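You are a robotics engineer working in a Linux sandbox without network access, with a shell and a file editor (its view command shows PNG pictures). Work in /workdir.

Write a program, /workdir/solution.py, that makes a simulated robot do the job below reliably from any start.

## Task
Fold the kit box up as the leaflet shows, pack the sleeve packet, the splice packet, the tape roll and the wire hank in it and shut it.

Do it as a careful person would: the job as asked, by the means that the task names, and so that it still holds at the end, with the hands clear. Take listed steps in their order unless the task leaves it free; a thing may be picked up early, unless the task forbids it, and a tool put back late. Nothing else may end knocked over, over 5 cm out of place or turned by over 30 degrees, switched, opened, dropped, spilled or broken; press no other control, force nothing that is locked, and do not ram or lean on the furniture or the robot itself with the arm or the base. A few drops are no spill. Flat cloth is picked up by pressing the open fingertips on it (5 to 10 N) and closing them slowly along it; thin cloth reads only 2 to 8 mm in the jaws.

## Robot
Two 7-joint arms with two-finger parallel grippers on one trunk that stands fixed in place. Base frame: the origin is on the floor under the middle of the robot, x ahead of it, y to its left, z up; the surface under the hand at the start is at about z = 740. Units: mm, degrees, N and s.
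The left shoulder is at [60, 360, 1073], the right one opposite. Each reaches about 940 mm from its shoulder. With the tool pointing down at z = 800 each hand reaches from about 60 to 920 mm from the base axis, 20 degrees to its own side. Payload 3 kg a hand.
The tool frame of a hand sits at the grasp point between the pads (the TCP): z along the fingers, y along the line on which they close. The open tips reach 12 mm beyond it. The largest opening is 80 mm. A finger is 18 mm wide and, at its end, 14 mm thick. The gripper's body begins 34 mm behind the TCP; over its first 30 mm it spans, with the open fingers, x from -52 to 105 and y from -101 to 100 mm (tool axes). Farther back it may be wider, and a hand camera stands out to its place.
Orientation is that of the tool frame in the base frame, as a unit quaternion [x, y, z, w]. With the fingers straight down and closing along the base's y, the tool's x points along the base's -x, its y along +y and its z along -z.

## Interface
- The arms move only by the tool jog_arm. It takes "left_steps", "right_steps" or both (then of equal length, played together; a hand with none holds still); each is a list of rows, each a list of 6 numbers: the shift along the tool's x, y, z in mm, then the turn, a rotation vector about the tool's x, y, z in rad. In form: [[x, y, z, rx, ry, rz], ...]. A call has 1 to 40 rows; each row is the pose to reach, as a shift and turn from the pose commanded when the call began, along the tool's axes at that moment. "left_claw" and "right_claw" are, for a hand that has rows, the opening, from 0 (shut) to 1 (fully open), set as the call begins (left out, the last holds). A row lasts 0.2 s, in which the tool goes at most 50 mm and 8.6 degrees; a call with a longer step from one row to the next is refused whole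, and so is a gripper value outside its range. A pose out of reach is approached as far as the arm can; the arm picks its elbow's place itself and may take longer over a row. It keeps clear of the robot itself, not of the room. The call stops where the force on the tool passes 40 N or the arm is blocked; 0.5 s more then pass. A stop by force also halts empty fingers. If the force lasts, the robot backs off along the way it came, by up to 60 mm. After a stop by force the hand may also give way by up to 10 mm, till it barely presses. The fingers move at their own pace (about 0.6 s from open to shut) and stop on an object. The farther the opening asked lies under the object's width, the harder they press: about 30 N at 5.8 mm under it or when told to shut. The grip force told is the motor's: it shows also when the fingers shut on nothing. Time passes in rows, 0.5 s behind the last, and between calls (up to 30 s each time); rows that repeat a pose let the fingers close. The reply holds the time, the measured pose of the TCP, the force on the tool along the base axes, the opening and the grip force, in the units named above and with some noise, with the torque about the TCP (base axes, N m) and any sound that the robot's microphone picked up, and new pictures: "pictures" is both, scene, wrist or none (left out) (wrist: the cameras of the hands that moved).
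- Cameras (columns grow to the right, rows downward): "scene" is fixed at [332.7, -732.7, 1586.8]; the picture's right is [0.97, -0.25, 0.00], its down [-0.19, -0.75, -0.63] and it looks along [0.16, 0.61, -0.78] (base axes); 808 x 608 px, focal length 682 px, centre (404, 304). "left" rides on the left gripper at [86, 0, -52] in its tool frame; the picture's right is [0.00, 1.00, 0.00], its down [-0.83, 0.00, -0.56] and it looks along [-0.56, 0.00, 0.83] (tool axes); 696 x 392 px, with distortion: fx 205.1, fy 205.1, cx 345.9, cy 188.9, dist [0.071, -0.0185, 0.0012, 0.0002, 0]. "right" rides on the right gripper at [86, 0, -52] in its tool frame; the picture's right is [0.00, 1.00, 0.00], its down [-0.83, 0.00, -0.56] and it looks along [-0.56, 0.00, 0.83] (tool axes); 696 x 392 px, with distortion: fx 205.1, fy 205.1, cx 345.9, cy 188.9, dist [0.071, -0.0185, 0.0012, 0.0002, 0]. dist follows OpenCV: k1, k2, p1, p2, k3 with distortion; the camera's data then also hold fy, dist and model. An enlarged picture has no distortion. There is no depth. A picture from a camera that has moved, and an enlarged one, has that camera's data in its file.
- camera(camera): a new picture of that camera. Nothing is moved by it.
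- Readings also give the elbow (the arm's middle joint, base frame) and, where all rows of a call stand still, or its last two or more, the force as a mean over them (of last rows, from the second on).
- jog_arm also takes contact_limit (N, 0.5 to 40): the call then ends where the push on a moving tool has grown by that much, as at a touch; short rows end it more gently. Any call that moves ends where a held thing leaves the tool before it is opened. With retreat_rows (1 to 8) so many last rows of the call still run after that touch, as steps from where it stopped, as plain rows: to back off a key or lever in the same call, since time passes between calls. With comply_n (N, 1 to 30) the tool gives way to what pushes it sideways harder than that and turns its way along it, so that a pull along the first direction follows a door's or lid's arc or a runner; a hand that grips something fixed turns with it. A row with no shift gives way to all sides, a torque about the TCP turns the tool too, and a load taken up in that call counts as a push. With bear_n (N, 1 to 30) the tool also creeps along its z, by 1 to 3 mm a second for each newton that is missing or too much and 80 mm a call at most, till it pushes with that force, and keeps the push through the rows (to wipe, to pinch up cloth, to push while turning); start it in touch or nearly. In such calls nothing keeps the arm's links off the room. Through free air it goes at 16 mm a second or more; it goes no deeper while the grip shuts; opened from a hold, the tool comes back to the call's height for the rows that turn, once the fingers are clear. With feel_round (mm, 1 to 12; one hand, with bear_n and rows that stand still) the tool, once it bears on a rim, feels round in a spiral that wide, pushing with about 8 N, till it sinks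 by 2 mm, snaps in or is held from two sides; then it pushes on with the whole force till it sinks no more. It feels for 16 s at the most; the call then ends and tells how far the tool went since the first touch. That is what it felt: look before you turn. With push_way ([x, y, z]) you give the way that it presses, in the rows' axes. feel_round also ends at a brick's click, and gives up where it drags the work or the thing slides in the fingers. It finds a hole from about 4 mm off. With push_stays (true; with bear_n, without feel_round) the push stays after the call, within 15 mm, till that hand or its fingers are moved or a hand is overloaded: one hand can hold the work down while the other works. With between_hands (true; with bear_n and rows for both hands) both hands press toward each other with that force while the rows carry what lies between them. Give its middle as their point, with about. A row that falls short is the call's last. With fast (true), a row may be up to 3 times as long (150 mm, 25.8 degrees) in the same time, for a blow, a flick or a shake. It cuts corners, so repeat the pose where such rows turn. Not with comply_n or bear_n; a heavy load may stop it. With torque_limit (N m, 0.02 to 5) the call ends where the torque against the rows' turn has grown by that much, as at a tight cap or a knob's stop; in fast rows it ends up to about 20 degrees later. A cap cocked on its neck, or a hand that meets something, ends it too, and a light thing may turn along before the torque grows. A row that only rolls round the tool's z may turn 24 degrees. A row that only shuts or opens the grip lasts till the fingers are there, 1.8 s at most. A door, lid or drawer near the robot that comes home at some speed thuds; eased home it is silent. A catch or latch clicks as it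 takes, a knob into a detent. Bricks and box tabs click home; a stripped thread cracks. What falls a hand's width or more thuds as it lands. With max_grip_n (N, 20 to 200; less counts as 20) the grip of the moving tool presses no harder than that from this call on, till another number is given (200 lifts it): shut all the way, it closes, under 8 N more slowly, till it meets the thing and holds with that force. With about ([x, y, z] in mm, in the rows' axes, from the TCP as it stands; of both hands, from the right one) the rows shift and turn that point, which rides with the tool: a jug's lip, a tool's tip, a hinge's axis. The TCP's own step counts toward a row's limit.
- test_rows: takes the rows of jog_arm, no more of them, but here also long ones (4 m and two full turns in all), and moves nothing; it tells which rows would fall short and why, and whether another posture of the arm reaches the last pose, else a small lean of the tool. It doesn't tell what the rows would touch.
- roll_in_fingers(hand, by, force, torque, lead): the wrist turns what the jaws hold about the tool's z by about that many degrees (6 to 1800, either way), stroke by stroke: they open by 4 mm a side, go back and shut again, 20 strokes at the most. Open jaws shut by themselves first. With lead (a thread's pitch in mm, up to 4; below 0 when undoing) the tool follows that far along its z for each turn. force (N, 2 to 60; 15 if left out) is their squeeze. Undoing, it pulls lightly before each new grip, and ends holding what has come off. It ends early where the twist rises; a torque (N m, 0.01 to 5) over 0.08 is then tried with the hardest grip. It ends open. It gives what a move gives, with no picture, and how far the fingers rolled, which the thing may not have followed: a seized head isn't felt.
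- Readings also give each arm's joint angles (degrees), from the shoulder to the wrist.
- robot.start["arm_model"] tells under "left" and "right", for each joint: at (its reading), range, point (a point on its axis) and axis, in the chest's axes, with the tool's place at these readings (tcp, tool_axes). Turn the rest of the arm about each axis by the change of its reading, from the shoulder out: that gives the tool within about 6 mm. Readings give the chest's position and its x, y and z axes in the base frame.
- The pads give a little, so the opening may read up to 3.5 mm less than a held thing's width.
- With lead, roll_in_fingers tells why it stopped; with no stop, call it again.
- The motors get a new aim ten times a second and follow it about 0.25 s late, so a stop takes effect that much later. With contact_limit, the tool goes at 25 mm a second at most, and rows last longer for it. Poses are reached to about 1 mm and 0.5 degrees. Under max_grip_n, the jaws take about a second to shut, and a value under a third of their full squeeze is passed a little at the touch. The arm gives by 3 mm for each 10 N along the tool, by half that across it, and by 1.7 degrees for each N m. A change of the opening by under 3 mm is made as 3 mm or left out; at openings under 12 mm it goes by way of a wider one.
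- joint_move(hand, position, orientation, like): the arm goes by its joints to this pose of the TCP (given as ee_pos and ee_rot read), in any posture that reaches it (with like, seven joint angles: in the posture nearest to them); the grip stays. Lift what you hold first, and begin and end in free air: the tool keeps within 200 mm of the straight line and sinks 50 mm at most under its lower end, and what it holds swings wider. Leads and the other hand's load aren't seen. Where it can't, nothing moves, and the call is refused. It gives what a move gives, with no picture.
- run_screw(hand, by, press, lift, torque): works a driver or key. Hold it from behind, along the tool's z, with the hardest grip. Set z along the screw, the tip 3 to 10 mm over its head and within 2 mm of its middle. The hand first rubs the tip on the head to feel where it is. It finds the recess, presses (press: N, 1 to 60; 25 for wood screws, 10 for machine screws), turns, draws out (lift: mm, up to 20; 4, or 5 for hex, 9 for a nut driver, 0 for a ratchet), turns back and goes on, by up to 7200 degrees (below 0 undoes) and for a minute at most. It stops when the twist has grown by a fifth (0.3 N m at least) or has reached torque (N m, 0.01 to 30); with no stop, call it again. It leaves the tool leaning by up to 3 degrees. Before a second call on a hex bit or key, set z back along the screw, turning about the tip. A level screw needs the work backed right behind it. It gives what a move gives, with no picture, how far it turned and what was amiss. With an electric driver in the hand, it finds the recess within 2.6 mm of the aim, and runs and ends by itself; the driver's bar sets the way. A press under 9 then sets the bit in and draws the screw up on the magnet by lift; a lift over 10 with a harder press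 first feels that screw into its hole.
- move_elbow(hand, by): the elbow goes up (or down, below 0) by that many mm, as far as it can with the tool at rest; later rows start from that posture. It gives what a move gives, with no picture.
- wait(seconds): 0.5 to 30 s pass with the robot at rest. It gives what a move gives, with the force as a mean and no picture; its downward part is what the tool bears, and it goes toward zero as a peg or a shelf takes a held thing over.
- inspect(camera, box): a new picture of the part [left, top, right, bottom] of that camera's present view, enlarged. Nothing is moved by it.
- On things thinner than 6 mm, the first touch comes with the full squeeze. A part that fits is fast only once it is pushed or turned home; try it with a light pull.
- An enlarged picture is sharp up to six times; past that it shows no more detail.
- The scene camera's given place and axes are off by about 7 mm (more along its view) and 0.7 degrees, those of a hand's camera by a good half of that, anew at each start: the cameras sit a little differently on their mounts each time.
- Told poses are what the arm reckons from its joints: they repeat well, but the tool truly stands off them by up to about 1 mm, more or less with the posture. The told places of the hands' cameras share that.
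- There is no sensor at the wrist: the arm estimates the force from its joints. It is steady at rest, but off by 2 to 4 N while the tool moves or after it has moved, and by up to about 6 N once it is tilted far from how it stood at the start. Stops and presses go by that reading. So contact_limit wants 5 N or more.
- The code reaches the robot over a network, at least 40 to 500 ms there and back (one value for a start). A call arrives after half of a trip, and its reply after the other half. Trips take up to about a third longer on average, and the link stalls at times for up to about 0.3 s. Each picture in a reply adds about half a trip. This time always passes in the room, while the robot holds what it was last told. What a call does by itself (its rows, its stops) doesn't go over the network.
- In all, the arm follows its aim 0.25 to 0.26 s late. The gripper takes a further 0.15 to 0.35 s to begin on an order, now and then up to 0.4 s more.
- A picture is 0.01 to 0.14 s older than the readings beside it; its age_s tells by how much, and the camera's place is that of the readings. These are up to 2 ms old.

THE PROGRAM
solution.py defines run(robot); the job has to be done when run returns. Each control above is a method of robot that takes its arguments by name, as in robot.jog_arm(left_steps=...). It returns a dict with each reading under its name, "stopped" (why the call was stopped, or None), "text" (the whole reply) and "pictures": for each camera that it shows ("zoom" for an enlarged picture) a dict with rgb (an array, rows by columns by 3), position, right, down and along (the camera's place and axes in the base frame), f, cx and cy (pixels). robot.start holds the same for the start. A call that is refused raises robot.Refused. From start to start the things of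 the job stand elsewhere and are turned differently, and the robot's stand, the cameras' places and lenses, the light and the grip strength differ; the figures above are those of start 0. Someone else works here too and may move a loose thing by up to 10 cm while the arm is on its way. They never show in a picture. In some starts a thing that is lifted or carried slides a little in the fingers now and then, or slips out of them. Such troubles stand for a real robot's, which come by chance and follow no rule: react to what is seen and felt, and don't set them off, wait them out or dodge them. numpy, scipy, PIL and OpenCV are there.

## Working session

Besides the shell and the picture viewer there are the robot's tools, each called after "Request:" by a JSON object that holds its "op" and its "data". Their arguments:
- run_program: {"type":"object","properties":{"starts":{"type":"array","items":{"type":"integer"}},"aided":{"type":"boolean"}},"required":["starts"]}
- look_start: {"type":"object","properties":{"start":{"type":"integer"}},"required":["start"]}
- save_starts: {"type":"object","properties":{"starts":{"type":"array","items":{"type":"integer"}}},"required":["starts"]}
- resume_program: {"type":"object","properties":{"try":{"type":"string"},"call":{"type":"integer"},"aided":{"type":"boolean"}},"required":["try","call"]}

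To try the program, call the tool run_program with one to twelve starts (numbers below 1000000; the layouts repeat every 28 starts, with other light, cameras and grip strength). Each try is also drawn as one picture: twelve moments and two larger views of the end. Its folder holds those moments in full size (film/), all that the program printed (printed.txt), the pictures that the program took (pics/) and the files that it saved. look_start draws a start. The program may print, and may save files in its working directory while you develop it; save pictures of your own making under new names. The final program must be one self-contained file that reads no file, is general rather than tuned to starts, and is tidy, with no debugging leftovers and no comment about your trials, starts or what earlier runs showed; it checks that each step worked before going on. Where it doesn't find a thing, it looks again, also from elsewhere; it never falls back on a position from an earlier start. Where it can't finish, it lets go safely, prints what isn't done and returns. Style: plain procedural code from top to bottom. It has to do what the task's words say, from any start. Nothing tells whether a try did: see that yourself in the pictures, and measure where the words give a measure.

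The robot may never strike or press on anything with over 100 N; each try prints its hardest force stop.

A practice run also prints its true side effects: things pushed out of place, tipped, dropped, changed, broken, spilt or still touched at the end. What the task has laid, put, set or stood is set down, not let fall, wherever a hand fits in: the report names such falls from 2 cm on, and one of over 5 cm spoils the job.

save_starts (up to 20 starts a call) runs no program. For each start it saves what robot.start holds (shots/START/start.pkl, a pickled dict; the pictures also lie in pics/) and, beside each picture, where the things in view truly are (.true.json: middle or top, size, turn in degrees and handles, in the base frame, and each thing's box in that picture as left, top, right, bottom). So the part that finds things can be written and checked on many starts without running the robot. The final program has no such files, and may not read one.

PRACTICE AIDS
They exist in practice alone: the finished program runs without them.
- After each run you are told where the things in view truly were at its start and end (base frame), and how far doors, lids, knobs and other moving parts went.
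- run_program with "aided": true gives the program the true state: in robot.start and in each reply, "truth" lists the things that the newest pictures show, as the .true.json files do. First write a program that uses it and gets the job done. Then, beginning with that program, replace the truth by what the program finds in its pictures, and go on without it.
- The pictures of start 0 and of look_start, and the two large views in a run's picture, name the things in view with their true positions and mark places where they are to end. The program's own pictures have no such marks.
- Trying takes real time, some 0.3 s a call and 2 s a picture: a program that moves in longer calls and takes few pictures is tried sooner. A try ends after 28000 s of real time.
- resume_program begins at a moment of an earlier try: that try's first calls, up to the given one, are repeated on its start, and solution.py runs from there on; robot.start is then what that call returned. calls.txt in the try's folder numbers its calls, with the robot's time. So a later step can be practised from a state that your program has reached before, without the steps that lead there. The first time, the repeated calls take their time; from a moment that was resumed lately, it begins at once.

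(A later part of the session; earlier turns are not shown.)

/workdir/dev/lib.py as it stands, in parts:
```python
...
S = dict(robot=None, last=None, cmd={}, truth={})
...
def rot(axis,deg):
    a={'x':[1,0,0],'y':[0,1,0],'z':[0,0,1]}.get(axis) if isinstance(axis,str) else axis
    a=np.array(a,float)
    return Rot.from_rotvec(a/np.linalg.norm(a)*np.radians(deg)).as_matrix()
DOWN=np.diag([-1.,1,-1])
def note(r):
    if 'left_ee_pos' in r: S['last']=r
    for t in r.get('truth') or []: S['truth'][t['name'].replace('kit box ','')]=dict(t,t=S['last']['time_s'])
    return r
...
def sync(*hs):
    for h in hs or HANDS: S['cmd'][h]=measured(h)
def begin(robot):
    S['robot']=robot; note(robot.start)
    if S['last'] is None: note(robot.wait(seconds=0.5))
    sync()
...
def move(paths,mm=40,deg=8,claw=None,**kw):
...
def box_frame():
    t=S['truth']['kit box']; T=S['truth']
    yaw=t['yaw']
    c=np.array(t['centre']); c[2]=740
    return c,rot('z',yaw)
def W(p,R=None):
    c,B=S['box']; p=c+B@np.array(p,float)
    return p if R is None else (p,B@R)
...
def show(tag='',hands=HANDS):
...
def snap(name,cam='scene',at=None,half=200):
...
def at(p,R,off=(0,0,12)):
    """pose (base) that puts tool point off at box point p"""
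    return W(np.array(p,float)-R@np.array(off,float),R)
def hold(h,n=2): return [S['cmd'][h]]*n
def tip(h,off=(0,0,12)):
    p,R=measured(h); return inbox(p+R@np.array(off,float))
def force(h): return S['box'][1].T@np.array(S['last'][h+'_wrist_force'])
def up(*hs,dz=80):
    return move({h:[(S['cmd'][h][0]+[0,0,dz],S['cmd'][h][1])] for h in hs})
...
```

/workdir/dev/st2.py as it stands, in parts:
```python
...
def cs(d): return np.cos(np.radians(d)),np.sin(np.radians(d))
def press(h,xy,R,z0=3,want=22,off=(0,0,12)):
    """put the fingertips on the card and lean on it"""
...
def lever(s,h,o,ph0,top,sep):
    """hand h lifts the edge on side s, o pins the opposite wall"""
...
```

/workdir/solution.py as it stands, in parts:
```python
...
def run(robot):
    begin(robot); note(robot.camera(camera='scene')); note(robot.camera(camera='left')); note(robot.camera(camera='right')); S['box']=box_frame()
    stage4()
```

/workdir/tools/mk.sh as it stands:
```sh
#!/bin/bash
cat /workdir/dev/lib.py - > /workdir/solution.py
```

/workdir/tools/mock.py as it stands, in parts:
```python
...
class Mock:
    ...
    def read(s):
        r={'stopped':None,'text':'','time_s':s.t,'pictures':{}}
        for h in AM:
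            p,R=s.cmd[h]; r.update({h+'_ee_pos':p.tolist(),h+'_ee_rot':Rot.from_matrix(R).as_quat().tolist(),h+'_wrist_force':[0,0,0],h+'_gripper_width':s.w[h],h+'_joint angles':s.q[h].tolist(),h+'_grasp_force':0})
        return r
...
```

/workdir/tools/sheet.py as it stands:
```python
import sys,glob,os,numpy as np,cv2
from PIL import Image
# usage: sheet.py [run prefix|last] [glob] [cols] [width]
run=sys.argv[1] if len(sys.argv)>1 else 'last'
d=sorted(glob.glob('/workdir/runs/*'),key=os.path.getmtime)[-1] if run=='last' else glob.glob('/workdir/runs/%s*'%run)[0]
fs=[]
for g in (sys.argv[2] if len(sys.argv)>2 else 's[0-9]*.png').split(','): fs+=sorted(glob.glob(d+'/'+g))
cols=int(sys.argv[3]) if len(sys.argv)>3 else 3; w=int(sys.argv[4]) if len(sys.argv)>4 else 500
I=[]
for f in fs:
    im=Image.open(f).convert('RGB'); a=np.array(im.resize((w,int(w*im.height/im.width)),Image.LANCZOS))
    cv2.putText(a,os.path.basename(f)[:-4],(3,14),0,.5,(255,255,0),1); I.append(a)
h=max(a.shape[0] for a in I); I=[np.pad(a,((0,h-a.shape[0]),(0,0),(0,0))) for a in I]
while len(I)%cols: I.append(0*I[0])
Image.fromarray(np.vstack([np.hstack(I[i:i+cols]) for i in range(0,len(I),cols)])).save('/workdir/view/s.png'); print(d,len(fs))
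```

```bash
cd /workdir
cat > dev/st4.py <<'E'
def carry(h,poses,off,way,want,f0,push=3.):
    """carry an edge along poses, pushing on it along way"""
    way=np.array(way,float); log=[]
    for i,(p,R) in enumerate(poses):
        for k in range(4):
            move({h:[at(p+push*way,R,off)]},mm=2 if i<1 else 6,deg=3)
            f=-(force(h)-f0)@way; push+=np.clip((want-f)*.7,-2,4); log.append('%.0f'%f)
            if f>want-(1.5 if i==0 else 3.5): break
        else: print('lost',i,*log); return None
    d=(tip(h,off)-p)@way; print('carry',*log,'push %.1f d %.1f'%(push,d))
    return d
def chain_pt(ph,r=112):
    c,n=cs(ph)
    return np.array([0,-96.6-r*c-1.5*n,.2+r*n-min(ph/20,1)*1.5*c])
def stage4():
    Ro=rot('x',-14)@RK; w=50; R=DOWN; off=(0,w/2+14.5,12); Rl=lambda a:rot('x',a)@DOWN
    move({K:[at((0,175,70),Ro)],F:[at((0,-216,70),R,off)]},claw={K:80,F:w}); press(K,(0,175),Ro,want=20)
    move({F:[at((0,-216,6),R,off)]*2},mm=20); sync(F); f0=force(F)
    move({F:[at((0,-214,.2),R,off)]},mm=1.5)
    d=carry(F,[(chain_pt(p,r),Rl(a)) for p,r,a in ((0,112,0),(3,112,3),(9,112,11),(17,111,21),(28,108,30))],off,[0,1,0],6,f0); show('28',[F])
    if d is None: return
    move({F:[at(chain_pt(p,r),Rl(30),off) for p,r in ((40,99),(52,95),(64,94))]},mm=6); show('64',[F]); snap('64',at=W((0,-90,50)),half=150)
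    def over(t,r):
        c,n=cs(t); return (0,-96.6+r*n-1.5*c,54.5+r*c+1.5*n)
    move({F:[at(chain_pt(p,94),Rl(a),off) for p,a in ((77,25),(90,20))]+[at(over(t,r),Rl(a),off) for t,r,a in ((22,42,15),(45,44,10))]},mm=6); show('135',[F]); snap('135',at=W((0,-90,50)),half=150)
    move({F:[at(over(t,r),Rl(a),off) for t,r,a in ((60,47,10),(75,50,5),(86,54,0),(90,62,0))]},mm=5); show('180',[F]); snap('180',at=W((0,-90,50)),half=150)
    for t in (112,132,150,165):
        c,n=cs(t); y=-89.9+40*n-1.5*c
        move({F:[at((0,(y-98.1)/2,54.5+40*c+1.5*n),R)]*2},mm=5,claw={F:y+98.1}); show('in%d'%t,[F])
        if t==132: snap('222',at=W((0,-90,50)),half=150)
    move({F:[at((0,-93.2,14.5),R)]*3},mm=3,claw={F:0},max_grip_n=30); show('pinch',[F]); print([k for k in S['last'] if k[:4] not in ('left','righ')]); snap('pinch',at=W((0,-90,50)),half=150)
    move({F:hold(F,4)+[at((0,-93.2,90),R)]},claw={F:30},mm=15); up(K); sync(); show('4'); snap('end',at=W((0,-50,50)),half=150)
E
cat > tools/go.sh <<'E'
#!/bin/bash
# usage: go.sh 'python statements'
cd /workdir
(cat dev/st[0-9].py; echo "def run(robot):
    begin(robot); note(robot.camera(camera='scene')); note(robot.camera(camera='left')); note(robot.camera(camera='right')); S['box']=box_frame()
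    $1") | tools/mk.sh
E
chmod +x tools/go.sh; tools/go.sh 'stage4()'
```

```text
(no output)
```

Request:
{"op": "resume_program", "data": {"try": "032_start10", "call": 134, "aided": true}}

```text
start 10: the program ran to its end; ended at 348 s after 32 calls; force stops 0; side effects: none; picture: runs/034_start10/film.png
truly, at the start (base frame, mm): kit box middle [556.0, -53.0, 741.0], turned 1.0 degrees; sleeve packet middle [791.0, -521.0, 750.0], turned -171.0 degrees; kit box inside top [556.0, -52.0, 743.0], turned 1.0 degrees; splice packet middle [490.0, -382.0, 750.0], turned -66.0 degrees; tape roll middle [764.0, 256.0, 749.0], turned 157.0 degrees; wire hank middle [847.0, 332.0, 750.0], turned -176.0 degrees; kit box inner wall middle [558.0, -236.0, 741.0], turned to -0.0 degrees (shut 90.0, open 0.0); kit box wall top middle [558.0, -206.0, 741.0], turned to -0.0 degrees (shut 90.0, open 0.0); kit box front wall middle [558.0, -176.0, 741.0], turned to -0.0 degrees (shut 90.0, open 0.0); kit box lid middle [553.0, 188.0, 741.0], turned to 0.0 degrees (shut 90.0, open 0.0); kit box right front ear middle [676.0, -174.0, 741.0], turned to -0.0 degrees (shut 90.0, open 0.0); kit box lid flap middle [552.0, 301.0, 741.0], turned to 0.0 degrees (shut 90.0, open 0.0); kit box right lid wing middle [661.0, 193.0, 741.0], turned to 0.0 degrees (shut 90.0, open 0.0); kit box left lid wing middle [445.0, 190.0, 741.0], turned to 0.0 degrees (shut 90.0, open 0.0); kit box back wall middle [555.0, 70.0, 741.0], turned to -0.0 degrees (shut 90.0, open 0.0); kit box left front ear middle [440.0, -177.0, 741.0], turned to -0.0 degrees (shut 90.0, open 0.0)
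truly, at the end (base frame, mm): kit box middle [563.0, -56.0, 742.0], turned 3.0 degrees; sleeve packet middle [791.0, -521.0, 750.0], turned -171.0 degrees; kit box inside top [563.0, -54.0, 743.0], turned 3.0 degrees; splice packet middle [490.0, -382.0, 750.0], turned -66.0 degrees; tape roll middle [764.0, 256.0, 749.0], turned 157.0 degrees; wire hank middle [847.0, 332.0, 750.0], turned -176.0 degrees; kit box right front ear middle [634.0, -148.0, 772.0], turned to 87.0 degrees (shut 90.0, open 0.0); kit box left front ear middle [503.0, -153.0, 771.0], turned to 89.2 degrees (shut 90.0, open 0.0); kit box back wall middle [557.0, 67.0, 742.0], turned to 0.1 degrees (shut 90.0, open 0.0); kit box front wall middle [569.0, -179.0, 742.0], turned to -0.6 degrees (shut 90.0, open 0.0); kit box lid middle [552.0, 185.0, 741.0], turned to 0.0 degrees (shut 90.0, open 0.0); kit box wall top middle [571.0, -209.0, 742.0], turned to 12.3 degrees (shut 90.0, open 0.0); kit box right back ear middle [625.0, 42.0, 772.0], turned to 86.9 degrees (shut 90.0, open 0.0); kit box left back ear middle [494.0, 34.0, 771.0], turned to 90.0 degrees (shut 90.0, open 0.0); kit box inner wall middle [572.0, -238.0, 748.0], turned to -1.5 degrees (shut 90.0, open 0.0); kit box right side middle [658.0, -52.0, 768.0], turned to 82.5 degrees (shut 90.0, open 0.0)
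truly, parts that move: kit box inner wall turns from 90 (shut) to 0 (open) degrees: -0 at the start, -1.5 to 14.1 on the way, -1.5 at the end; kit box wall top turns from 90 (shut) to 0 (open) degrees: -0 at the start, -0 to 15.6 on the way, 12.3 at the end; kit box front wall turns from 90 (shut) to 0 (open) degrees: -0 at the start, -0.9 to 12.9 on the way, -0.6 at the end; kit box lid turns from 90 (shut) to 0 (open) degrees: 0 at the start, 0 to 0.1 on the way, 0 at the end; kit box right front ear turns from 90 (shut) to 0 (open) degrees: -0 at the start, -0 to 87 on the way, 87 at the end; kit box lid flap turns from 90 (shut) to 0 (open) degrees: 0 at the start, 0 to 0.3 on the way, 0.3 at the end; kit box right lid wing turns from 90 (shut) to 0 (open) degrees: 0 at the start, 0 to 1.3 on the way, 1.2 at the end; kit box left lid wing turns from 90 (shut) to 0 (open) degrees: 0 at the start, 0 to 1.2 on the way, 1.2 at the end
press 2 19 carry 6 4 7 5 7 push 3.6 d 1.1
28 t=322 Rf=87 Lb=90 Rb=87 F=13 T=16 I=14 Lw=1 Rw=1 box[1, 0, 1] y3 t0 |r [0.8, -225.7, 31.7] F[-1.3, -7.9, 0.8] w50
64 t=325 Lf=89 Rf=87 Lb=90 Rb=87 F=-1 T=12 I=-2 Lw=1 box[1, 0, 2] y3 t0 |r [-0.1, -172.9, 64.7] F[-1.5, 1.1, -0.5] w50
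135 t=330 Lf=89 Rf=87 Lb=90 Rb=87 F=-1 T=12 I=-2 Lw=1 Rw=1 box[1, 0, 2] y3 t0 |r [0.2, -105.2, 80.9] F[-0.2, -1.6, -0.4] w50
180 t=333 Ls=84 Rs=82 Lf=89 Rf=87 Lb=90 Rb=87 F=-1 T=12 I=-2 box[1, 0, 2] y3 t0 |r [0.3, -74.2, 57.2] F[0.2, -2.5, 0.1] w50
in112 t=336 Ls=84 Rs=82 Lf=89 Rf=87 Lb=90 Rb=87 F=-1 T=12 I=-2 box[1, 0, 2] y3 t0 |r [0.1, -74.8, 42.6] F[1.2, -1.4, 2.3] w46
in132 t=337 Ls=84 Rs=82 Lf=89 Rf=87 Lb=90 Rb=87 F=-1 T=12 I=-2 box[1, 0, 2] y3 t0 |r [1.1, -77.9, 29.9] F[1.7, -0.2, 0.3] w40
in150 t=339 Ls=84 Rs=82 Lf=89 Rf=87 Lb=90 Rb=87 F=-1 T=12 I=-2 box[1, 0, 2] y3 t0 |r [0.7, -82.8, 21.4] F[0.1, -1.1, -0.2] w30
in165 t=341 Lf=89 Rf=87 Lb=90 Rb=87 F=-1 T=12 I=-2 Lw=1 Rw=1 box[1, 0, 2] y3 t0 |r [0.7, -87.8, 17.1] F[0.3, -1.9, 1.1] w20
pinch t=342 Lf=89 Rf=87 Lb=90 Rb=87 F=-1 T=12 I=-2 Lw=1 Rw=1 box[1, 0, 2] y3 t0 |r [0.5, -92.6, 15.4] F[-0.2, -1.4, 1.5] w0
['stopped', 'text', 'time_s', 'chest position', 'chest axes', 'truth', 'pictures']
4 t=347 Ls=84 Rs=82 Lf=89 Rf=87 Lb=90 Rb=87 F=-1 T=12 I=-2 box[0, 0, 2] y3 t0 |l [0.3, 175.2, 76.3] F[-0.9, 0.2, 0.1] w80 |r [0.6, -92.8, 90.6] F[0.5, -1.6, -0.6] w30
```

```bash
cd /workdir; python - <<'E'
s=open('dev/st4.py').read()
s=s.replace("((0,112,0),(3,112,3),(9,112,11),(17,111,21),(28,108,30))],off,[0,1,0],6,f0); show('28',[F])","((0,112,0),(3,112,3),(9,112,11),(17,111,21),(28,110,33),(42,109,38))],off,[0,1,0],5.5,f0); show('42',[F])")
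s=s.replace("move({F:[at(chain_pt(p,r),Rl(30),off) for p,r in ((40,99),(52,95),(64,94))]},mm=6); show('64',[F]);","move({F:[at(chain_pt(52,103),Rl(38),off)]},mm=6); show('52',[F]); move({F:[at(chain_pt(64,97),Rl(35),off)]},mm=6); show('64',[F]);")
open('dev/st4.py','w').write(s)
E
tools/go.sh 'stage4()'
```

```text
(no output)
```

Request:
{"op": "resume_program", "data": {"try": "032_start10", "call": 134, "aided": true}}

```text
start 10: the program ran to its end; ended at 352 s after 35 calls; force stops 4, the hardest at 52 N; side effects: wj box inner is still touched; picture: runs/035_start10/film.png
truly, at the start (base frame, mm): kit box middle [556.0, -53.0, 741.0], turned 1.0 degrees; sleeve packet middle [791.0, -521.0, 750.0], turned -171.0 degrees; kit box inside top [556.0, -52.0, 743.0], turned 1.0 degrees; splice packet middle [490.0, -382.0, 750.0], turned -66.0 degrees; tape roll middle [764.0, 256.0, 749.0], turned 157.0 degrees; wire hank middle [847.0, 332.0, 750.0], turned -176.0 degrees; kit box inner wall middle [558.0, -236.0, 741.0], turned to -0.0 degrees (shut 90.0, open 0.0); kit box wall top middle [558.0, -206.0, 741.0], turned to -0.0 degrees (shut 90.0, open 0.0); kit box front wall middle [558.0, -176.0, 741.0], turned to -0.0 degrees (shut 90.0, open 0.0); kit box lid middle [553.0, 188.0, 741.0], turned to 0.0 degrees (shut 90.0, open 0.0); kit box right front ear middle [676.0, -174.0, 741.0], turned to -0.0 degrees (shut 90.0, open 0.0); kit box lid flap middle [552.0, 301.0, 741.0], turned to 0.0 degrees (shut 90.0, open 0.0); kit box right lid wing middle [661.0, 193.0, 741.0], turned to 0.0 degrees (shut 90.0, open 0.0); kit box left lid wing middle [445.0, 190.0, 741.0], turned to 0.0 degrees (shut 90.0, open 0.0);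 kit box back wall middle [555.0, 70.0, 741.0], turned to -0.0 degrees (shut 90.0, open 0.0); kit box left front ear middle [440.0, -177.0, 741.0], turned to -0.0 degrees (shut 90.0, open 0.0)
truly, at the end (base frame, mm): kit box middle [566.0, -42.0, 741.0], turned 3.0 degrees; sleeve packet middle [791.0, -521.0, 750.0], turned -171.0 degrees; kit box inside top [566.0, -40.0, 743.0], turned 3.0 degrees; splice packet middle [490.0, -382.0, 750.0], turned -66.0 degrees; tape roll middle [764.0, 256.0, 749.0], turned 157.0 degrees; wire hank middle [847.0, 332.0, 750.0], turned -176.0 degrees; kit box inner wall middle [571.0, -131.0, 814.0], turned to 13.0 degrees (shut 90.0, open 0.0); kit box wall top middle [572.0, -153.0, 794.0], turned to 56.7 degrees (shut 90.0, open 0.0); kit box front wall middle [571.0, -147.0, 767.0], turned to 70.7 degrees (shut 90.0, open 0.0); kit box left front ear middle [506.0, -138.0, 771.0], turned to 89.2 degrees (shut 90.0, open 0.0); kit box right front ear middle [637.0, -133.0, 772.0], turned to 87.0 degrees (shut 90.0, open 0.0); kit box back wall middle [560.0, 82.0, 741.0], turned to -0.0 degrees (shut 90.0, open 0.0); kit box left back ear middle [496.0, 48.0, 771.0], turned to 89.7 degrees (shut 90.0, open 0.0); kit box right back ear middle [627.0, 57.0, 772.0], turned to 86.6 degrees (shut 90.0, open 0.0); kit box lid middle [554.0, 199.0, 741.0], turned to -0.0 degrees (shut 90.0, open 0.0); kit box left side middle [472.0, -46.0, 768.0], turned to 83.8 degrees (shut 90.0, open 0.0)
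truly, parts that move: kit box inner wall turns from 90 (shut) to 0 (open) degrees: -0 at the start, -0 to 22.2 on the way, 13 at the end; kit box wall top turns from 90 (shut) to 0 (open) degrees: -0 at the start, -0 to 81.2 on the way, 56.7 at the end; kit box front wall turns from 90 (shut) to 0 (open) degrees: -0 at the start, -0.2 to 91.1 on the way, 70.7 at the end; kit box lid turns from 90 (shut) to 0 (open) degrees: 0 at the start, 0 to 0.2 on the way, -0 at the end; kit box right front ear turns from 90 (shut) to 0 (open) degrees: -0 at the start, -0 to 105.7 on the way, 87 at the end; kit box lid flap turns from 90 (shut) to 0 (open) degrees: 0 at the start, 0 to 0.3 on the way, 0.3 at the end; kit box right lid wing turns from 90 (shut) to 0 (open) degrees: 0 at the start, 0 to 1.3 on the way, 1.3 at the end; kit box left lid wing turns from 90 (shut) to 0 (open) degrees: 0 at the start, 0 to 1.2 on the way, 1.2 at the end
press 2 19 carry 6 4 7 5 4 2 2 push 8.2 d 3.8
42 t=325 Rf=87 Lb=90 Rb=87 F=29 T=16 I=14 Lw=1 Rw=1 box[1, 0, 1] y3 t0 |r [0.9, -205.8, 50.8] F[0.7, -3.3, 1.8] w50
52 t=326 Rf=87 Lb=90 Rb=87 F=32 T=24 I=14 Lw=1 Rw=1 box[1, 0, 1] y3 t0 |r [1.0, -194.2, 58.3] F[-2.0, -6.8, 4.0] w50
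64 t=328 Lf=89 Rf=87 Lb=90 Rb=87 F=33 T=45 I=14 Lw=1 box[1, 0, 1] y3 t0 |r [1.1, -173.5, 65.8] F[-0.8, -3.8, 0.7] w50
135 t=333 Lf=89 Rf=87 Lb=90 Rb=87 F=73 T=60 I=11 Lw=1 box[1, 0, 2] y3 t0 |r [0.9, -104.9, 81.7] F[1.3, -2.7, 2.3] w50
180 t=336 Rs=86 Lf=102 Rf=106 Lb=90 Rb=87 F=91 T=70 I=19 box[1, 0, 1] y3 t0 |r [1.2, -74.8, 58.8] F[0.7, -4.4, 5.5] w50
in112 t=338 Rs=87 Lf=102 Rf=106 Lb=90 Rb=87 F=91 T=72 I=22 box[1, 0, 1] y3 t0 |r [1.1, -72.9, 54.6] F[-7.7, -1.2, 30.5] w47
  STOP stopped in row 3 (right hand): the force on the tool passed its limit 
in132 t=340 Rs=87 Lf=97 Rf=97 Lb=90 Rb=87 F=91 T=74 I=19 box[2, 1, 1] y3 t0 |r [2.5, -73.1, 56.1] F[0.5, -2.5, 3.4] w50
  STOP stopped in row 5 (right hand): the force on the tool passed its limit 
in150 t=342 Lf=96 Rf=96 Lb=90 Rb=87 F=91 T=75 I=18 Lw=1 box[3, 2, 2] y3 t0 |r [3.9, -78.1, 56.7] F[-2.1, -0.6, 7.3] w29
  STOP stopped in row 5 (right hand): the force on the tool passed its limit 
in165 t=344 Lf=96 Rf=96 Lb=90 Rb=87 F=91 T=75 I=19 Lw=1 box[3, 3, 1] y3 t0 |r [5.1, -81.1, 57.0] F[0.3, -2.7, 7.4] w19
  STOP stopped in row 7 (right hand): the force on the tool passed its limit 
pinch t=346 Lf=94 Rf=94 Lb=90 Rb=87 F=91 T=78 I=14 Lw=1 box[5, 10, 1] y3 t0 |r [7.3, -84.9, 57.9] F[0.0, -4.8, 8.6] w20
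['stopped', 'text', 'time_s', 'chest position', 'chest axes', 'stops so far', 'stopped in row 7 (right hand)', 'truth', 'pictures']
4 t=351 Ls=84 Lf=89 Rf=87 Lb=90 Rb=87 F=71 T=56 I=13 box[4, 14, 2] y3 t0 |l [2.8, 176.4, 84.5] F[-0.3, 0.7, 0.0] w80 |r [-0.1, -92.6, 86.4] F[0.9, -2.2, 0.1] w30
```

```bash
cd /workdir; python tools/sheet.py last 's0[1-4]*.png' 2 700
```

```text
/workdir/runs/035_start10 4
```

View /workdir/view/s.png

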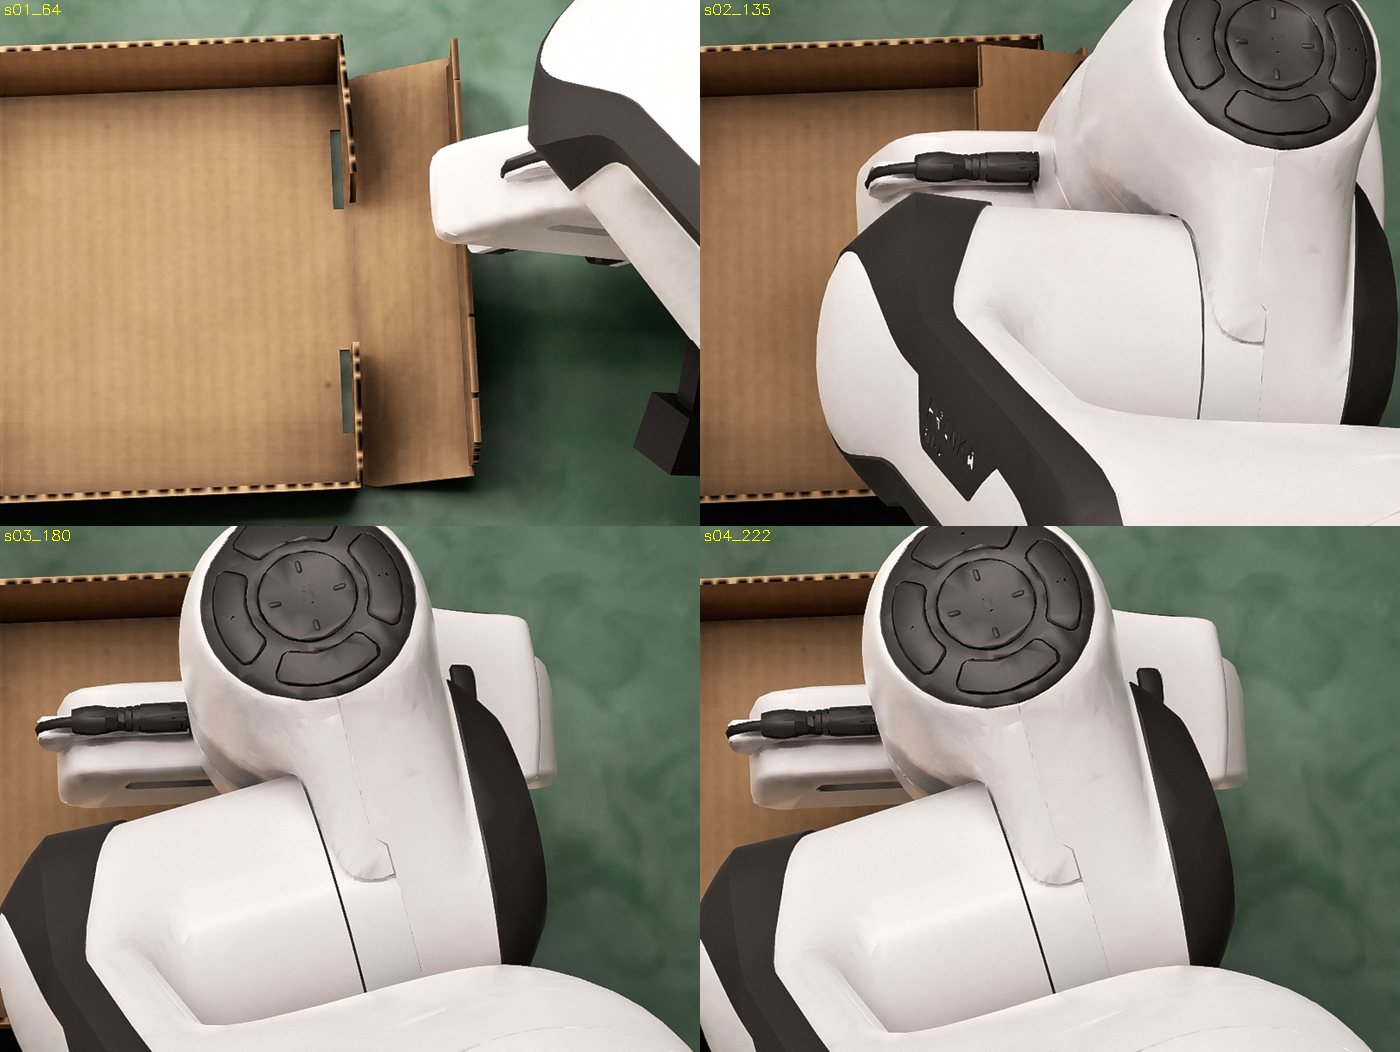

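```bash
cd /workdir
python - <<'E'
s=open('dev/st4.py').read()
a=s.index("    move({F:[at(chain_pt(52,103)"); b=s.index("    move({F:[at((0,-93.2,14.5),R)]*3}")
s=s[:a]+'''    move({F:[at(chain_pt(p,r),Rl(a),off) for p,r,a in ((28,112,28),(17,114,18),(8,116,8),(8,103,7))]},mm=10); show('under',[F])
    move({F:[at(chain_pt(p,r),Rl(a),off) for p,r,a in ((20,100,21),(32,98,33),(45,97,35),(58,97,35),(70,97,30),(80,97,25),(90,96,20))]},mm=8); show('90',[F])
    def over(t,r):
        c,n=cs(t); return (0,-96.6+r*n-1.5*c,54.5+r*c+1.5*n)
    for t,r,a in ((22,45,15),(45,47,10),(60,49,10),(75,51,5),(86,55,0),(90,62,0)):
        move({F:[at(over(t,r),Rl(a),off)]},mm=5); show('over%d'%t,[F])
    for t in (100,112,132,150,165):
        c,n=cs(t); y=-89.9+40*n-1.5*c
        move({F:[at((0,(y-98.1)/2,54.5+40*c+1.5*n),R)]*2},mm=5,claw={F:y+98.1}); show('in%d'%t,[F])
        if force(F)[2]>20: up(F,K); return
'''+s[b:]
open('dev/st4.py','w').write(s)
E
tools/go.sh 'stage4()'
```

```text
(no output)
```

Request:
{"op": "resume_program", "data": {"try": "032_start10", "call": 134, "aided": true}}

```text
start 10: the program ran to its end; ended at 345 s after 28 calls; force stops 0; side effects: none; picture: runs/036_start10/film.png
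truly, at the start (base frame, mm): kit box middle [556.0, -53.0, 741.0], turned 1.0 degrees; sleeve packet middle [791.0, -521.0, 750.0], turned -171.0 degrees; kit box inside top [556.0, -52.0, 743.0], turned 1.0 degrees; splice packet middle [490.0, -382.0, 750.0], turned -66.0 degrees; tape roll middle [764.0, 256.0, 749.0], turned 157.0 degrees; wire hank middle [847.0, 332.0, 750.0], turned -176.0 degrees; kit box inner wall middle [558.0, -236.0, 741.0], turned to -0.0 degrees (shut 90.0, open 0.0); kit box wall top middle [558.0, -206.0, 741.0], turned to -0.0 degrees (shut 90.0, open 0.0); kit box front wall middle [558.0, -176.0, 741.0], turned to -0.0 degrees (shut 90.0, open 0.0); kit box lid middle [553.0, 188.0, 741.0], turned to 0.0 degrees (shut 90.0, open 0.0); kit box right front ear middle [676.0, -174.0, 741.0], turned to -0.0 degrees (shut 90.0, open 0.0); kit box lid flap middle [552.0, 301.0, 741.0], turned to 0.0 degrees (shut 90.0, open 0.0); kit box right lid wing middle [661.0, 193.0, 741.0], turned to 0.0 degrees (shut 90.0, open 0.0); kit box left lid wing middle [445.0, 190.0, 741.0], turned to 0.0 degrees (shut 90.0, open 0.0); kit box back wall middle [555.0, 70.0, 741.0], turned to -0.0 degrees (shut 90.0, open 0.0); kit box left front ear middle [440.0, -177.0, 741.0], turned to -0.0 degrees (shut 90.0, open 0.0)
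truly, at the end (base frame, mm): kit box middle [563.0, -53.0, 742.0], turned 3.0 degrees; sleeve packet middle [791.0, -521.0, 750.0], turned -171.0 degrees; kit box inside top [563.0, -51.0, 743.0], turned 3.0 degrees; splice packet middle [490.0, -382.0, 750.0], turned -66.0 degrees; tape roll middle [764.0, 256.0, 749.0], turned 157.0 degrees; wire hank middle [847.0, 332.0, 750.0], turned -176.0 degrees; kit box inner wall middle [568.0, -174.0, 815.0], turned to 28.9 degrees (shut 90.0, open 0.0); kit box wall top middle [569.0, -182.0, 787.0], turned to 28.2 degrees (shut 90.0, open 0.0); kit box back wall middle [557.0, 70.0, 741.0], turned to -0.0 degrees (shut 90.0, open 0.0); kit box lid middle [552.0, 188.0, 741.0], turned to 0.0 degrees (shut 90.0, open 0.0); kit box front wall middle [568.0, -166.0, 763.0], turned to 52.2 degrees (shut 90.0, open 0.0); kit box right back ear middle [624.0, 45.0, 772.0], turned to 86.8 degrees (shut 90.0, open 0.0); kit box left back ear middle [494.0, 37.0, 771.0], turned to 89.9 degrees (shut 90.0, open 0.0); kit box right front ear middle [633.0, -144.0, 772.0], turned to 87.1 degrees (shut 90.0, open 0.0); kit box left front ear middle [502.0, -149.0, 771.0], turned to 89.4 degrees (shut 90.0, open 0.0); kit box left lid wing middle [444.0, 187.0, 742.0], turned to 1.2 degrees (shut 90.0, open 0.0)
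truly, parts that move: kit box inner wall turns from 90 (shut) to 0 (open) degrees: -0 at the start, -0 to 62.1 on the way, 28.9 at the end; kit box wall top turns from 90 (shut) to 0 (open) degrees: -0 at the start, -0 to 59.5 on the way, 28.2 at the end; kit box front wall turns from 90 (shut) to 0 (open) degrees: -0 at the start, -0.2 to 92.3 on the way, 52.2 at the end; kit box lid turns from 90 (shut) to 0 (open) degrees: 0 at the start, 0 to 0.2 on the way, 0 at the end; kit box right front ear turns from 90 (shut) to 0 (open) degrees: -0 at the start, -0 to 106.4 on the way, 87.1 at the end; kit box lid flap turns from 90 (shut) to 0 (open) degrees: 0 at the start, 0 to 0.3 on the way, 0.3 at the end; kit box right lid wing turns from 90 (shut) to 0 (open) degrees: 0 at the start, 0 to 1.3 on the way, 1.3 at the end; kit box left lid wing turns from 90 (shut) to 0 (open) degrees: 0 at the start, 0 to 1.2 on the way, 1.2 at the end
press 2 19 carry 6 4 7 5 4 2 2 push 8.2 d 3.8
42 t=325 Rf=87 Lb=90 Rb=87 F=29 T=16 I=14 Lw=1 Rw=1 box[1, 0, 1] y3 t0 |r [0.9, -205.8, 50.8] F[0.7, -3.3, 1.8] w50
under t=328 Rf=87 Lb=90 Rb=87 F=8 T=2 Lw=1 Rw=1 box[1, 0, 2] y3 t0 |r [1.0, -242.2, 10.2] F[0.9, -13.4, 0.8] w49
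90 t=332 Lf=89 Rf=88 Lb=90 Rb=87 F=83 T=8 I=5 B=1 Lw=1 box[1, 1, 3] y3 t1 |r [0.7, -135.3, 83.6] F[0.1, -1.2, 0.5] w50
over22 t=334 Lf=91 Rf=91 Lb=90 Rb=87 F=91 T=11 I=7 B=2 Lw=1 box[1, 1, 4] y3 t2 |r [0.7, -119.5, 88.1] F[-1.2, -4.3, -0.5] w50
over45 t=335 Lf=110 Rf=106 Lb=90 Rb=87 F=92 T=28 I=13 B=2 Lw=1 box[1, 1, 4] y3 t2 |r [0.9, -104.8, 84.1] F[3.3, -5.6, 1.9] w50
over60 t=337 Lf=111 Rf=106 Lb=90 Rb=87 F=92 T=47 I=13 B=2 Lw=1 box[1, 1, 5] y3 t2 |r [1.0, -95.5, 75.3] F[0.1, -4.4, 4.1] w50
over75 t=338 Lf=111 Rf=106 Lb=90 Rb=87 F=92 T=60 I=11 Lw=1 box[1, 1, 1] y3 t0 |r [1.0, -88.0, 68.2] F[0.7, -3.1, 3.9] w50
over86 t=339 Lf=112 Rf=106 Lb=90 Rb=87 F=92 T=54 I=28 Lw=1 box[1, 1, 1] y3 t0 |r [1.0, -83.5, 63.8] F[0.9, -8.7, 6.8] w50
over90 t=340 Lf=110 Rf=106 Lb=90 Rb=87 F=92 T=53 I=35 Lw=1 box[1, 1, 1] y3 t0 |r [0.6, -74.2, 60.1] F[1.2, -6.9, 7.7] w50
in100 t=342 Rs=84 Lf=108 Rf=105 Lb=90 Rb=87 F=92 T=51 I=43 box[1, 1, 1] y3 t0 |r [0.8, -72.8, 56.2] F[-2.0, -3.4, 12.3] w47
in112 t=343 Rs=84 Lf=106 Rf=103 Lb=90 Rb=87 F=92 T=39 I=62 box[1, 1, 1] y3 t0 |r [1.1, -74.4, 51.9] F[-5.9, -4.6, 22.7] w46
```

```bash
cd /workdir
python - <<'E'
s=open('dev/st4.py').read()
a=s.index("    d=carry(F"); b=s.index("    move({F:[at((0,-93.2,14.5),R)]*3}")
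s=s[:a]+'''    d=carry(F,[(chain_pt(p,r),Rl(a)) for p,r,a in ((0,112,0),(3,112,3),(9,112,11),(17,111,21))],off,[0,1,0],5.5,f0)
    if d is None: return
    P=lambda *pra:[at(chain_pt(p,r),Rl(a),off) for p,r,a in pra]
    move({F:P((28,108.5-d,33),(40,108-d,35),(50,107-d,28),(60,106-d,20))},mm=6); show('60',[F])
    move({F:P((45,110,30),(30,112,25),(17,116,15),(8,116,8),(8,113,8),(14,106,15))},mm=10); show('under',[F])
    def over(t,r):
        c,n=cs(t); return (0,-96.6+r*n-1.5*c,54.5+r*c+1.5*n)
    move({F:P((25,100,26),(38,98,33),(50,98,35),(60,98,35),(70,98,30),(80,98,25),(90,97,20))},mm=8); show('90',[F])
    move({F:[at(over(t,r),Rl(a),off) for t,r,a in ((22,45,15),(45,46,10),(60,48,10),(75,52,10))]},mm=6); show('over',[F])
    back=lambda w:(0,-w/2,12)
    move({F:[at((0,-99,53),Rl(10),back(50))]},mm=3); show('slid',[F])
    for z,a,w in ((50,8,46),(46,4,44),(40,0,42),(28,0,36),(20,0,28),(16,0,19)):
        move({F:[at((0,-100.5+(50-z)*.06,z),Rl(a),back(w))]*2},mm=4,claw={F:w}); show('in%d'%z,[F])
        if force(F)[2]>25: up(F,K); return
'''+s[b:]
open('dev/st4.py','w').write(s)
E
tools/go.sh 'stage4()'
```

```text
(no output)
```

Request:
{"op": "resume_program", "data": {"try": "032_start10", "call": 134, "aided": true}}

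```text
start 10: the program ran to its end; ended at 355 s after 31 calls; force stops 0; side effects: none; picture: runs/037_start10/film.png
truly, at the start (base frame, mm): kit box middle [556.0, -53.0, 741.0], turned 1.0 degrees; sleeve packet middle [791.0, -521.0, 750.0], turned -171.0 degrees; kit box inside top [556.0, -52.0, 743.0], turned 1.0 degrees; splice packet middle [490.0, -382.0, 750.0], turned -66.0 degrees; tape roll middle [764.0, 256.0, 749.0], turned 157.0 degrees; wire hank middle [847.0, 332.0, 750.0], turned -176.0 degrees; kit box inner wall middle [558.0, -236.0, 741.0], turned to -0.0 degrees (shut 90.0, open 0.0); kit box wall top middle [558.0, -206.0, 741.0], turned to -0.0 degrees (shut 90.0, open 0.0); kit box front wall middle [558.0, -176.0, 741.0], turned to -0.0 degrees (shut 90.0, open 0.0); kit box lid middle [553.0, 188.0, 741.0], turned to 0.0 degrees (shut 90.0, open 0.0); kit box right front ear middle [676.0, -174.0, 741.0], turned to -0.0 degrees (shut 90.0, open 0.0); kit box lid flap middle [552.0, 301.0, 741.0], turned to 0.0 degrees (shut 90.0, open 0.0); kit box right lid wing middle [661.0, 193.0, 741.0], turned to 0.0 degrees (shut 90.0, open 0.0); kit box left lid wing middle [445.0, 190.0, 741.0], turned to 0.0 degrees (shut 90.0, open 0.0); kit box back wall middle [555.0, 70.0, 741.0], turned to -0.0 degrees (shut 90.0, open 0.0); kit box left front ear middle [440.0, -177.0, 741.0], turned to -0.0 degrees (shut 90.0, open 0.0)
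truly, at the end (base frame, mm): kit box middle [564.0, -56.0, 742.0], turned 3.0 degrees; sleeve packet middle [791.0, -521.0, 750.0], turned -171.0 degrees; kit box inside top [564.0, -54.0, 743.0], turned 3.0 degrees; splice packet middle [490.0, -382.0, 750.0], turned -66.0 degrees; tape roll middle [764.0, 256.0, 749.0], turned 157.0 degrees; wire hank middle [847.0, 332.0, 750.0], turned -176.0 degrees; kit box inner wall middle [569.0, -162.0, 805.0], turned to 38.5 degrees (shut 90.0, open 0.0); kit box wall top middle [570.0, -185.0, 786.0], turned to 54.8 degrees (shut 90.0, open 0.0); kit box front wall middle [569.0, -169.0, 762.0], turned to 51.2 degrees (shut 90.0, open 0.0); kit box left front ear middle [503.0, -153.0, 771.0], turned to 88.1 degrees (shut 90.0, open 0.0); kit box right front ear middle [634.0, -148.0, 772.0], turned to 86.7 degrees (shut 90.0, open 0.0); kit box back wall middle [558.0, 67.0, 742.0], turned to -0.4 degrees (shut 90.0, open 0.0); kit box lid middle [552.0, 185.0, 741.0], turned to 0.3 degrees (shut 90.0, open 0.0); kit box left back ear middle [494.0, 34.0, 771.0], turned to 89.9 degrees (shut 90.0, open 0.0); kit box right back ear middle [625.0, 42.0, 772.0], turned to 86.9 degrees (shut 90.0, open 0.0); kit box left side middle [469.0, -60.0, 768.0], turned to 83.8 degrees (shut 90.0, open 0.0)
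truly, parts that move: kit box inner wall turns from 90 (shut) to 0 (open) degrees: -0 at the start, -0 to 65.9 on the way, 38.5 at the end; kit box wall top turns from 90 (shut) to 0 (open) degrees: -0 at the start, -0 to 97.9 on the way, 54.8 at the end; kit box front wall turns from 90 (shut) to 0 (open) degrees: -0 at the start, -0.2 to 92.2 on the way, 51.2 at the end; kit box lid turns from 90 (shut) to 0 (open) degrees: 0 at the start, 0 to 0.5 on the way, 0.3 at the end; kit box right front ear turns from 90 (shut) to 0 (open) degrees: -0 at the start, -0 to 106.8 on the way, 86.7 at the end; kit box lid flap turns from 90 (shut) to 0 (open) degrees: 0 at the start, 0 to 0.3 on the way, 0.3 at the end; kit box right lid wing turns from 90 (shut) to 0 (open) degrees: 0 at the start, 0 to 1.3 on the way, 1.3 at the end; kit box left lid wing turns from 90 (shut) to 0 (open) degrees: 0 at the start, 0 to 1.2 on the way, 1.2 at the end
press 1 19 carry 5 7 0 8 6 push 3.5 d 1.7
60 t=324 Rf=87 Lb=90 Rb=87 F=40 T=22 I=13 Lw=1 Rw=1 box[1, 0, 1] y3 t0 |r [-0.0, -189.2, 77.5] F[0.9, -3.2, 1.1] w50
under t=328 Rf=87 Lb=90 Rb=87 F=14 T=6 Lw=1 Rw=1 box[1, 0, 2] y3 t0 |r [-0.1, -238.6, 14.2] F[0.4, -0.1, -0.5] w50
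90 t=333 Lf=89 Rf=88 Lb=90 Rb=87 F=80 T=14 I=5 B=1 Lw=1 box[1, 0, 3] y3 t1 |r [-0.3, -136.1, 83.9] F[1.0, -3.2, 0.0] w50
over t=336 Lf=111 Rf=106 Lb=90 Rb=87 F=92 T=61 I=11 Lw=1 box[1, 0, 1] y3 t0 |r [-0.3, -86.9, 64.4] F[1.2, -3.6, 2.1] w50
slid t=338 Lf=111 Rf=107 Lb=90 Rb=87 F=92 T=60 I=19 Lw=1 box[1, 0, 1] y3 t0 |r [0.3, -77.0, 60.9] F[0.7, -5.7, 6.5] w50
in50 t=339 Lf=105 Rf=105 Lb=90 Rb=87 F=90 T=65 I=23 Lw=1 box[1, 0, 1] y3 t0 |r [0.5, -76.1, 56.7] F[1.3, 0.7, 6.7] w46
in46 t=341 Ls=87 Lf=105 Rf=106 Lb=90 Rb=87 F=90 T=72 I=25 box[1, 0, 1] y3 t0 |r [0.2, -76.2, 52.8] F[-0.4, 0.9, 9.7] w44
in40 t=342 Ls=90 Lf=94 Rf=93 Lb=90 Rb=87 F=90 T=87 I=27 box[1, 0, 1] y3 t0 |r [-0.3, -78.2, 42.4] F[-0.7, -0.4, 4.7] w41
in28 t=344 Ls=90 Lf=92 Rf=92 Lb=90 Rb=87 F=90 T=98 I=35 box[1, 0, 1] y3 t0 |r [-0.3, -80.2, 30.5] F[3.1, -0.3, 5.3] w36
in20 t=345 Ls=90 Lf=91 Rf=91 Lb=90 Rb=87 F=90 T=98 I=53 box[1, 0, 1] y3 t0 |r [-0.0, -84.6, 23.5] F[1.5, 0.4, 7.4] w27
in16 t=347 Ls=90 Lf=90 Rf=90 Lb=90 Rb=87 F=90 T=97 I=62 box[1, 0, 1] y3 t0 |r [0.5, -87.2, 21.6] F[-1.1, 2.2, 13.4] w22
pinch t=348 Lf=90 Rf=90 Lb=90 Rb=87 F=89 T=95 I=66 Lw=1 box[1, 0, 1] y3 t0 |r [0.6, -88.0, 21.9] F[-2.4, 7.5, 14.4] w21
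['stopped', 'text', 'time_s', 'chest position', 'chest axes', 'truth', 'pictures']
4 t=355 Ls=84 Lf=88 Rf=87 Lb=90 Rb=87 F=51 T=55 I=38 box[1, 0, 2] y3 t0 |l [0.2, 175.1, 76.9] F[-0.8, 0.8, -0.3] w80 |r [-0.3, -94.1, 89.5] F[0.1, -0.9, -2.0] w30
```

```bash
cd /workdir
tail -9 runs/037*/calls.txt
cat > dev/st9.py <<'E'
def test():
    show('a',[F])
    for g in (30,45,200):
        move({F:hold(F,8)},claw={F:0},max_grip_n=g); show('pinch',[F]); print(S['last'][F+'_grasp_force'],[k for k in S['last'] if k[:4] not in ('left','righ','ches')])
        if S['last'][F+'_gripper_width']<12: break
    snap('r',cam='right')
    p,R=S['cmd'][F]
    move({F:hold(F,4)+[(p+[0,0,70],R)]},claw={F:30},mm=15); up(K); sync(); show('4'); snap('r',cam='right')
E
tools/go.sh 'test()'
```

```text
157 343.8 s jog_arm
158 345.3 s jog_arm
159 346.7 s jog_arm
160 348.2 s jog_arm
161 348.5 s camera
162 348.9 s inspect
163 353.7 s jog_arm
164 354.9 s jog_arm
165 355.1 s inspect
```

Request:
{"op": "resume_program", "data": {"try": "037_start10", "call": 159, "aided": true}}

```text
start 10: the program ran to its end; ended at 361 s after 10 calls; force stops 0; side effects: none; picture: runs/038_start10/film.png
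truly, at the start (base frame, mm): kit box middle [556.0, -53.0, 741.0], turned 1.0 degrees; sleeve packet middle [791.0, -521.0, 750.0], turned -171.0 degrees; kit box inside top [556.0, -52.0, 743.0], turned 1.0 degrees; splice packet middle [490.0, -382.0, 750.0], turned -66.0 degrees; tape roll middle [764.0, 256.0, 749.0], turned 157.0 degrees; wire hank middle [847.0, 332.0, 750.0], turned -176.0 degrees; kit box inner wall middle [558.0, -236.0, 741.0], turned to -0.0 degrees (shut 90.0, open 0.0); kit box wall top middle [558.0, -206.0, 741.0], turned to -0.0 degrees (shut 90.0, open 0.0); kit box front wall middle [558.0, -176.0, 741.0], turned to -0.0 degrees (shut 90.0, open 0.0); kit box lid middle [553.0, 188.0, 741.0], turned to 0.0 degrees (shut 90.0, open 0.0); kit box right front ear middle [676.0, -174.0, 741.0], turned to -0.0 degrees (shut 90.0, open 0.0); kit box lid flap middle [552.0, 301.0, 741.0], turned to 0.0 degrees (shut 90.0, open 0.0); kit box right lid wing middle [661.0, 193.0, 741.0], turned to 0.0 degrees (shut 90.0, open 0.0); kit box left lid wing middle [445.0, 190.0, 741.0], turned to 0.0 degrees (shut 90.0, open 0.0); kit box back wall middle [555.0, 70.0, 741.0], turned to -0.0 degrees (shut 90.0, open 0.0); kit box left front ear middle [440.0, -177.0, 741.0], turned to -0.0 degrees (shut 90.0, open 0.0)
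truly, at the end (base frame, mm): kit box middle [564.0, -56.0, 742.0], turned 3.0 degrees; sleeve packet middle [791.0, -521.0, 750.0], turned -171.0 degrees; kit box inside top [564.0, -54.0, 743.0], turned 3.0 degrees; splice packet middle [490.0, -382.0, 750.0], turned -66.0 degrees; tape roll middle [764.0, 256.0, 749.0], turned 157.0 degrees; wire hank middle [847.0, 332.0, 750.0], turned -176.0 degrees; kit box inner wall middle [569.0, -160.0, 802.0], turned to 45.3 degrees (shut 90.0, open 0.0); kit box wall top middle [570.0, -184.0, 786.0], turned to 55.3 degrees (shut 90.0, open 0.0); kit box front wall middle [569.0, -169.0, 762.0], turned to 51.3 degrees (shut 90.0, open 0.0); kit box left front ear middle [503.0, -153.0, 771.0], turned to 88.6 degrees (shut 90.0, open 0.0); kit box back wall middle [558.0, 67.0, 742.0], turned to -0.1 degrees (shut 90.0, open 0.0); kit box lid middle [553.0, 185.0, 741.0], turned to 0.0 degrees (shut 90.0, open 0.0); kit box left back ear middle [494.0, 34.0, 771.0], turned to 89.9 degrees (shut 90.0, open 0.0); kit box right back ear middle [625.0, 42.0, 772.0], turned to 86.9 degrees (shut 90.0, open 0.0); kit box left side middle [470.0, -60.0, 768.0], turned to 83.8 degrees (shut 90.0, open 0.0); kit box right side middle [659.0, -51.0, 768.0], turned to 82.5 degrees (shut 90.0, open 0.0)
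truly, parts that move: kit box inner wall turns from 90 (shut) to 0 (open) degrees: -0 at the start, -0 to 74.1 on the way, 45.3 at the end; kit box wall top turns from 90 (shut) to 0 (open) degrees: -0 at the start, -0 to 97.9 on the way, 55.3 at the end; kit box front wall turns from 90 (shut) to 0 (open) degrees: -0 at the start, -0.2 to 92.2 on the way, 51.3 at the end; kit box lid turns from 90 (shut) to 0 (open) degrees: 0 at the start, 0 to 0.5 on the way, 0 at the end; kit box right front ear turns from 90 (shut) to 0 (open) degrees: -0 at the start, -0 to 106.8 on the way, 89.6 at the end; kit box lid flap turns from 90 (shut) to 0 (open) degrees: 0 at the start, 0 to 0.3 on the way, 0.3 at the end; kit box right lid wing turns from 90 (shut) to 0 (open) degrees: 0 at the start, 0 to 1.3 on the way, 1.2 at the end; kit box left lid wing turns from 90 (shut) to 0 (open) degrees: 0 at the start, 0 to 1.2 on the way, 1.2 at the end
a t=347 Ls=90 Lf=90 Rf=90 Lb=90 Rb=87 F=90 T=97 I=62 Lw=1 box[0, 0, 1] y3 t0 |r [-0.8, -87.1, 22.0] F[-1.1, 2.2, 13.4] w22
pinch t=350 Ls=90 Lf=90 Lb=90 Rb=87 F=89 T=94 I=66 Lw=1 box[0, 0, 1] y3 t0 |r [-0.7, -87.4, 21.7] F[-0.7, -0.7, 14.3] w21
26.1 ['stopped', 'text', 'time_s', 'truth', 'pictures']
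pinch t=353 Ls=89 Lf=90 Lb=90 Rb=87 F=90 T=90 I=72 Lw=1 box[0, 0, 1] y3 t0 |r [-0.8, -87.7, 21.8] F[-0.6, -0.9, 14.0] w20
32.9 ['stopped', 'text', 'time_s', 'truth', 'pictures']
pinch t=355 Ls=89 Lf=90 Lb=90 Rb=87 F=90 T=88 I=74 Lw=1 box[0, 0, 1] y3 t0 |r [-0.8, -87.9, 21.8] F[-0.7, -1.2, 14.0] w19
31.8 ['stopped', 'text', 'time_s', 'truth', 'pictures']
4 t=361 Ls=84 Rs=82 Lf=89 Lb=90 Rb=87 F=51 T=55 I=45 box[0, 0, 2] y3 t0 |l [-0.7, 175.3, 76.6] F[0.5, 1.0, 0.4] w80 |r [-1.0, -88.7, 85.5] F[0.2, -2.1, -1.0] w30
```

```bash
cd /workdir
cat > dev/st9.py <<'E'
def test():
    p=tip(F); y=p[1]+11; lead=(0,20,12)
    move({F:[at((0,y,23),DOWN,lead)]*3},claw={F:40},mm=4,max_grip_n=200); show('open',[F])
    for i in range(1,12):
        move({F:[at((0,y-3*i,23+.15*i),DOWN,lead)]},mm=2); show('push%d'%i,[F])
        if force(F)[1]>33: break
    print([k for k in S['last'] if k[:4] not in ('left','righ','ches')])
    move({F:[at((0,y+6,24),DOWN,lead),at((0,y+6,90),DOWN,lead)]},mm=10); up(K); sync(); show('4'); snap('r',cam='right')
E
tools/go.sh 'test()'
```

```text
(no output)
```

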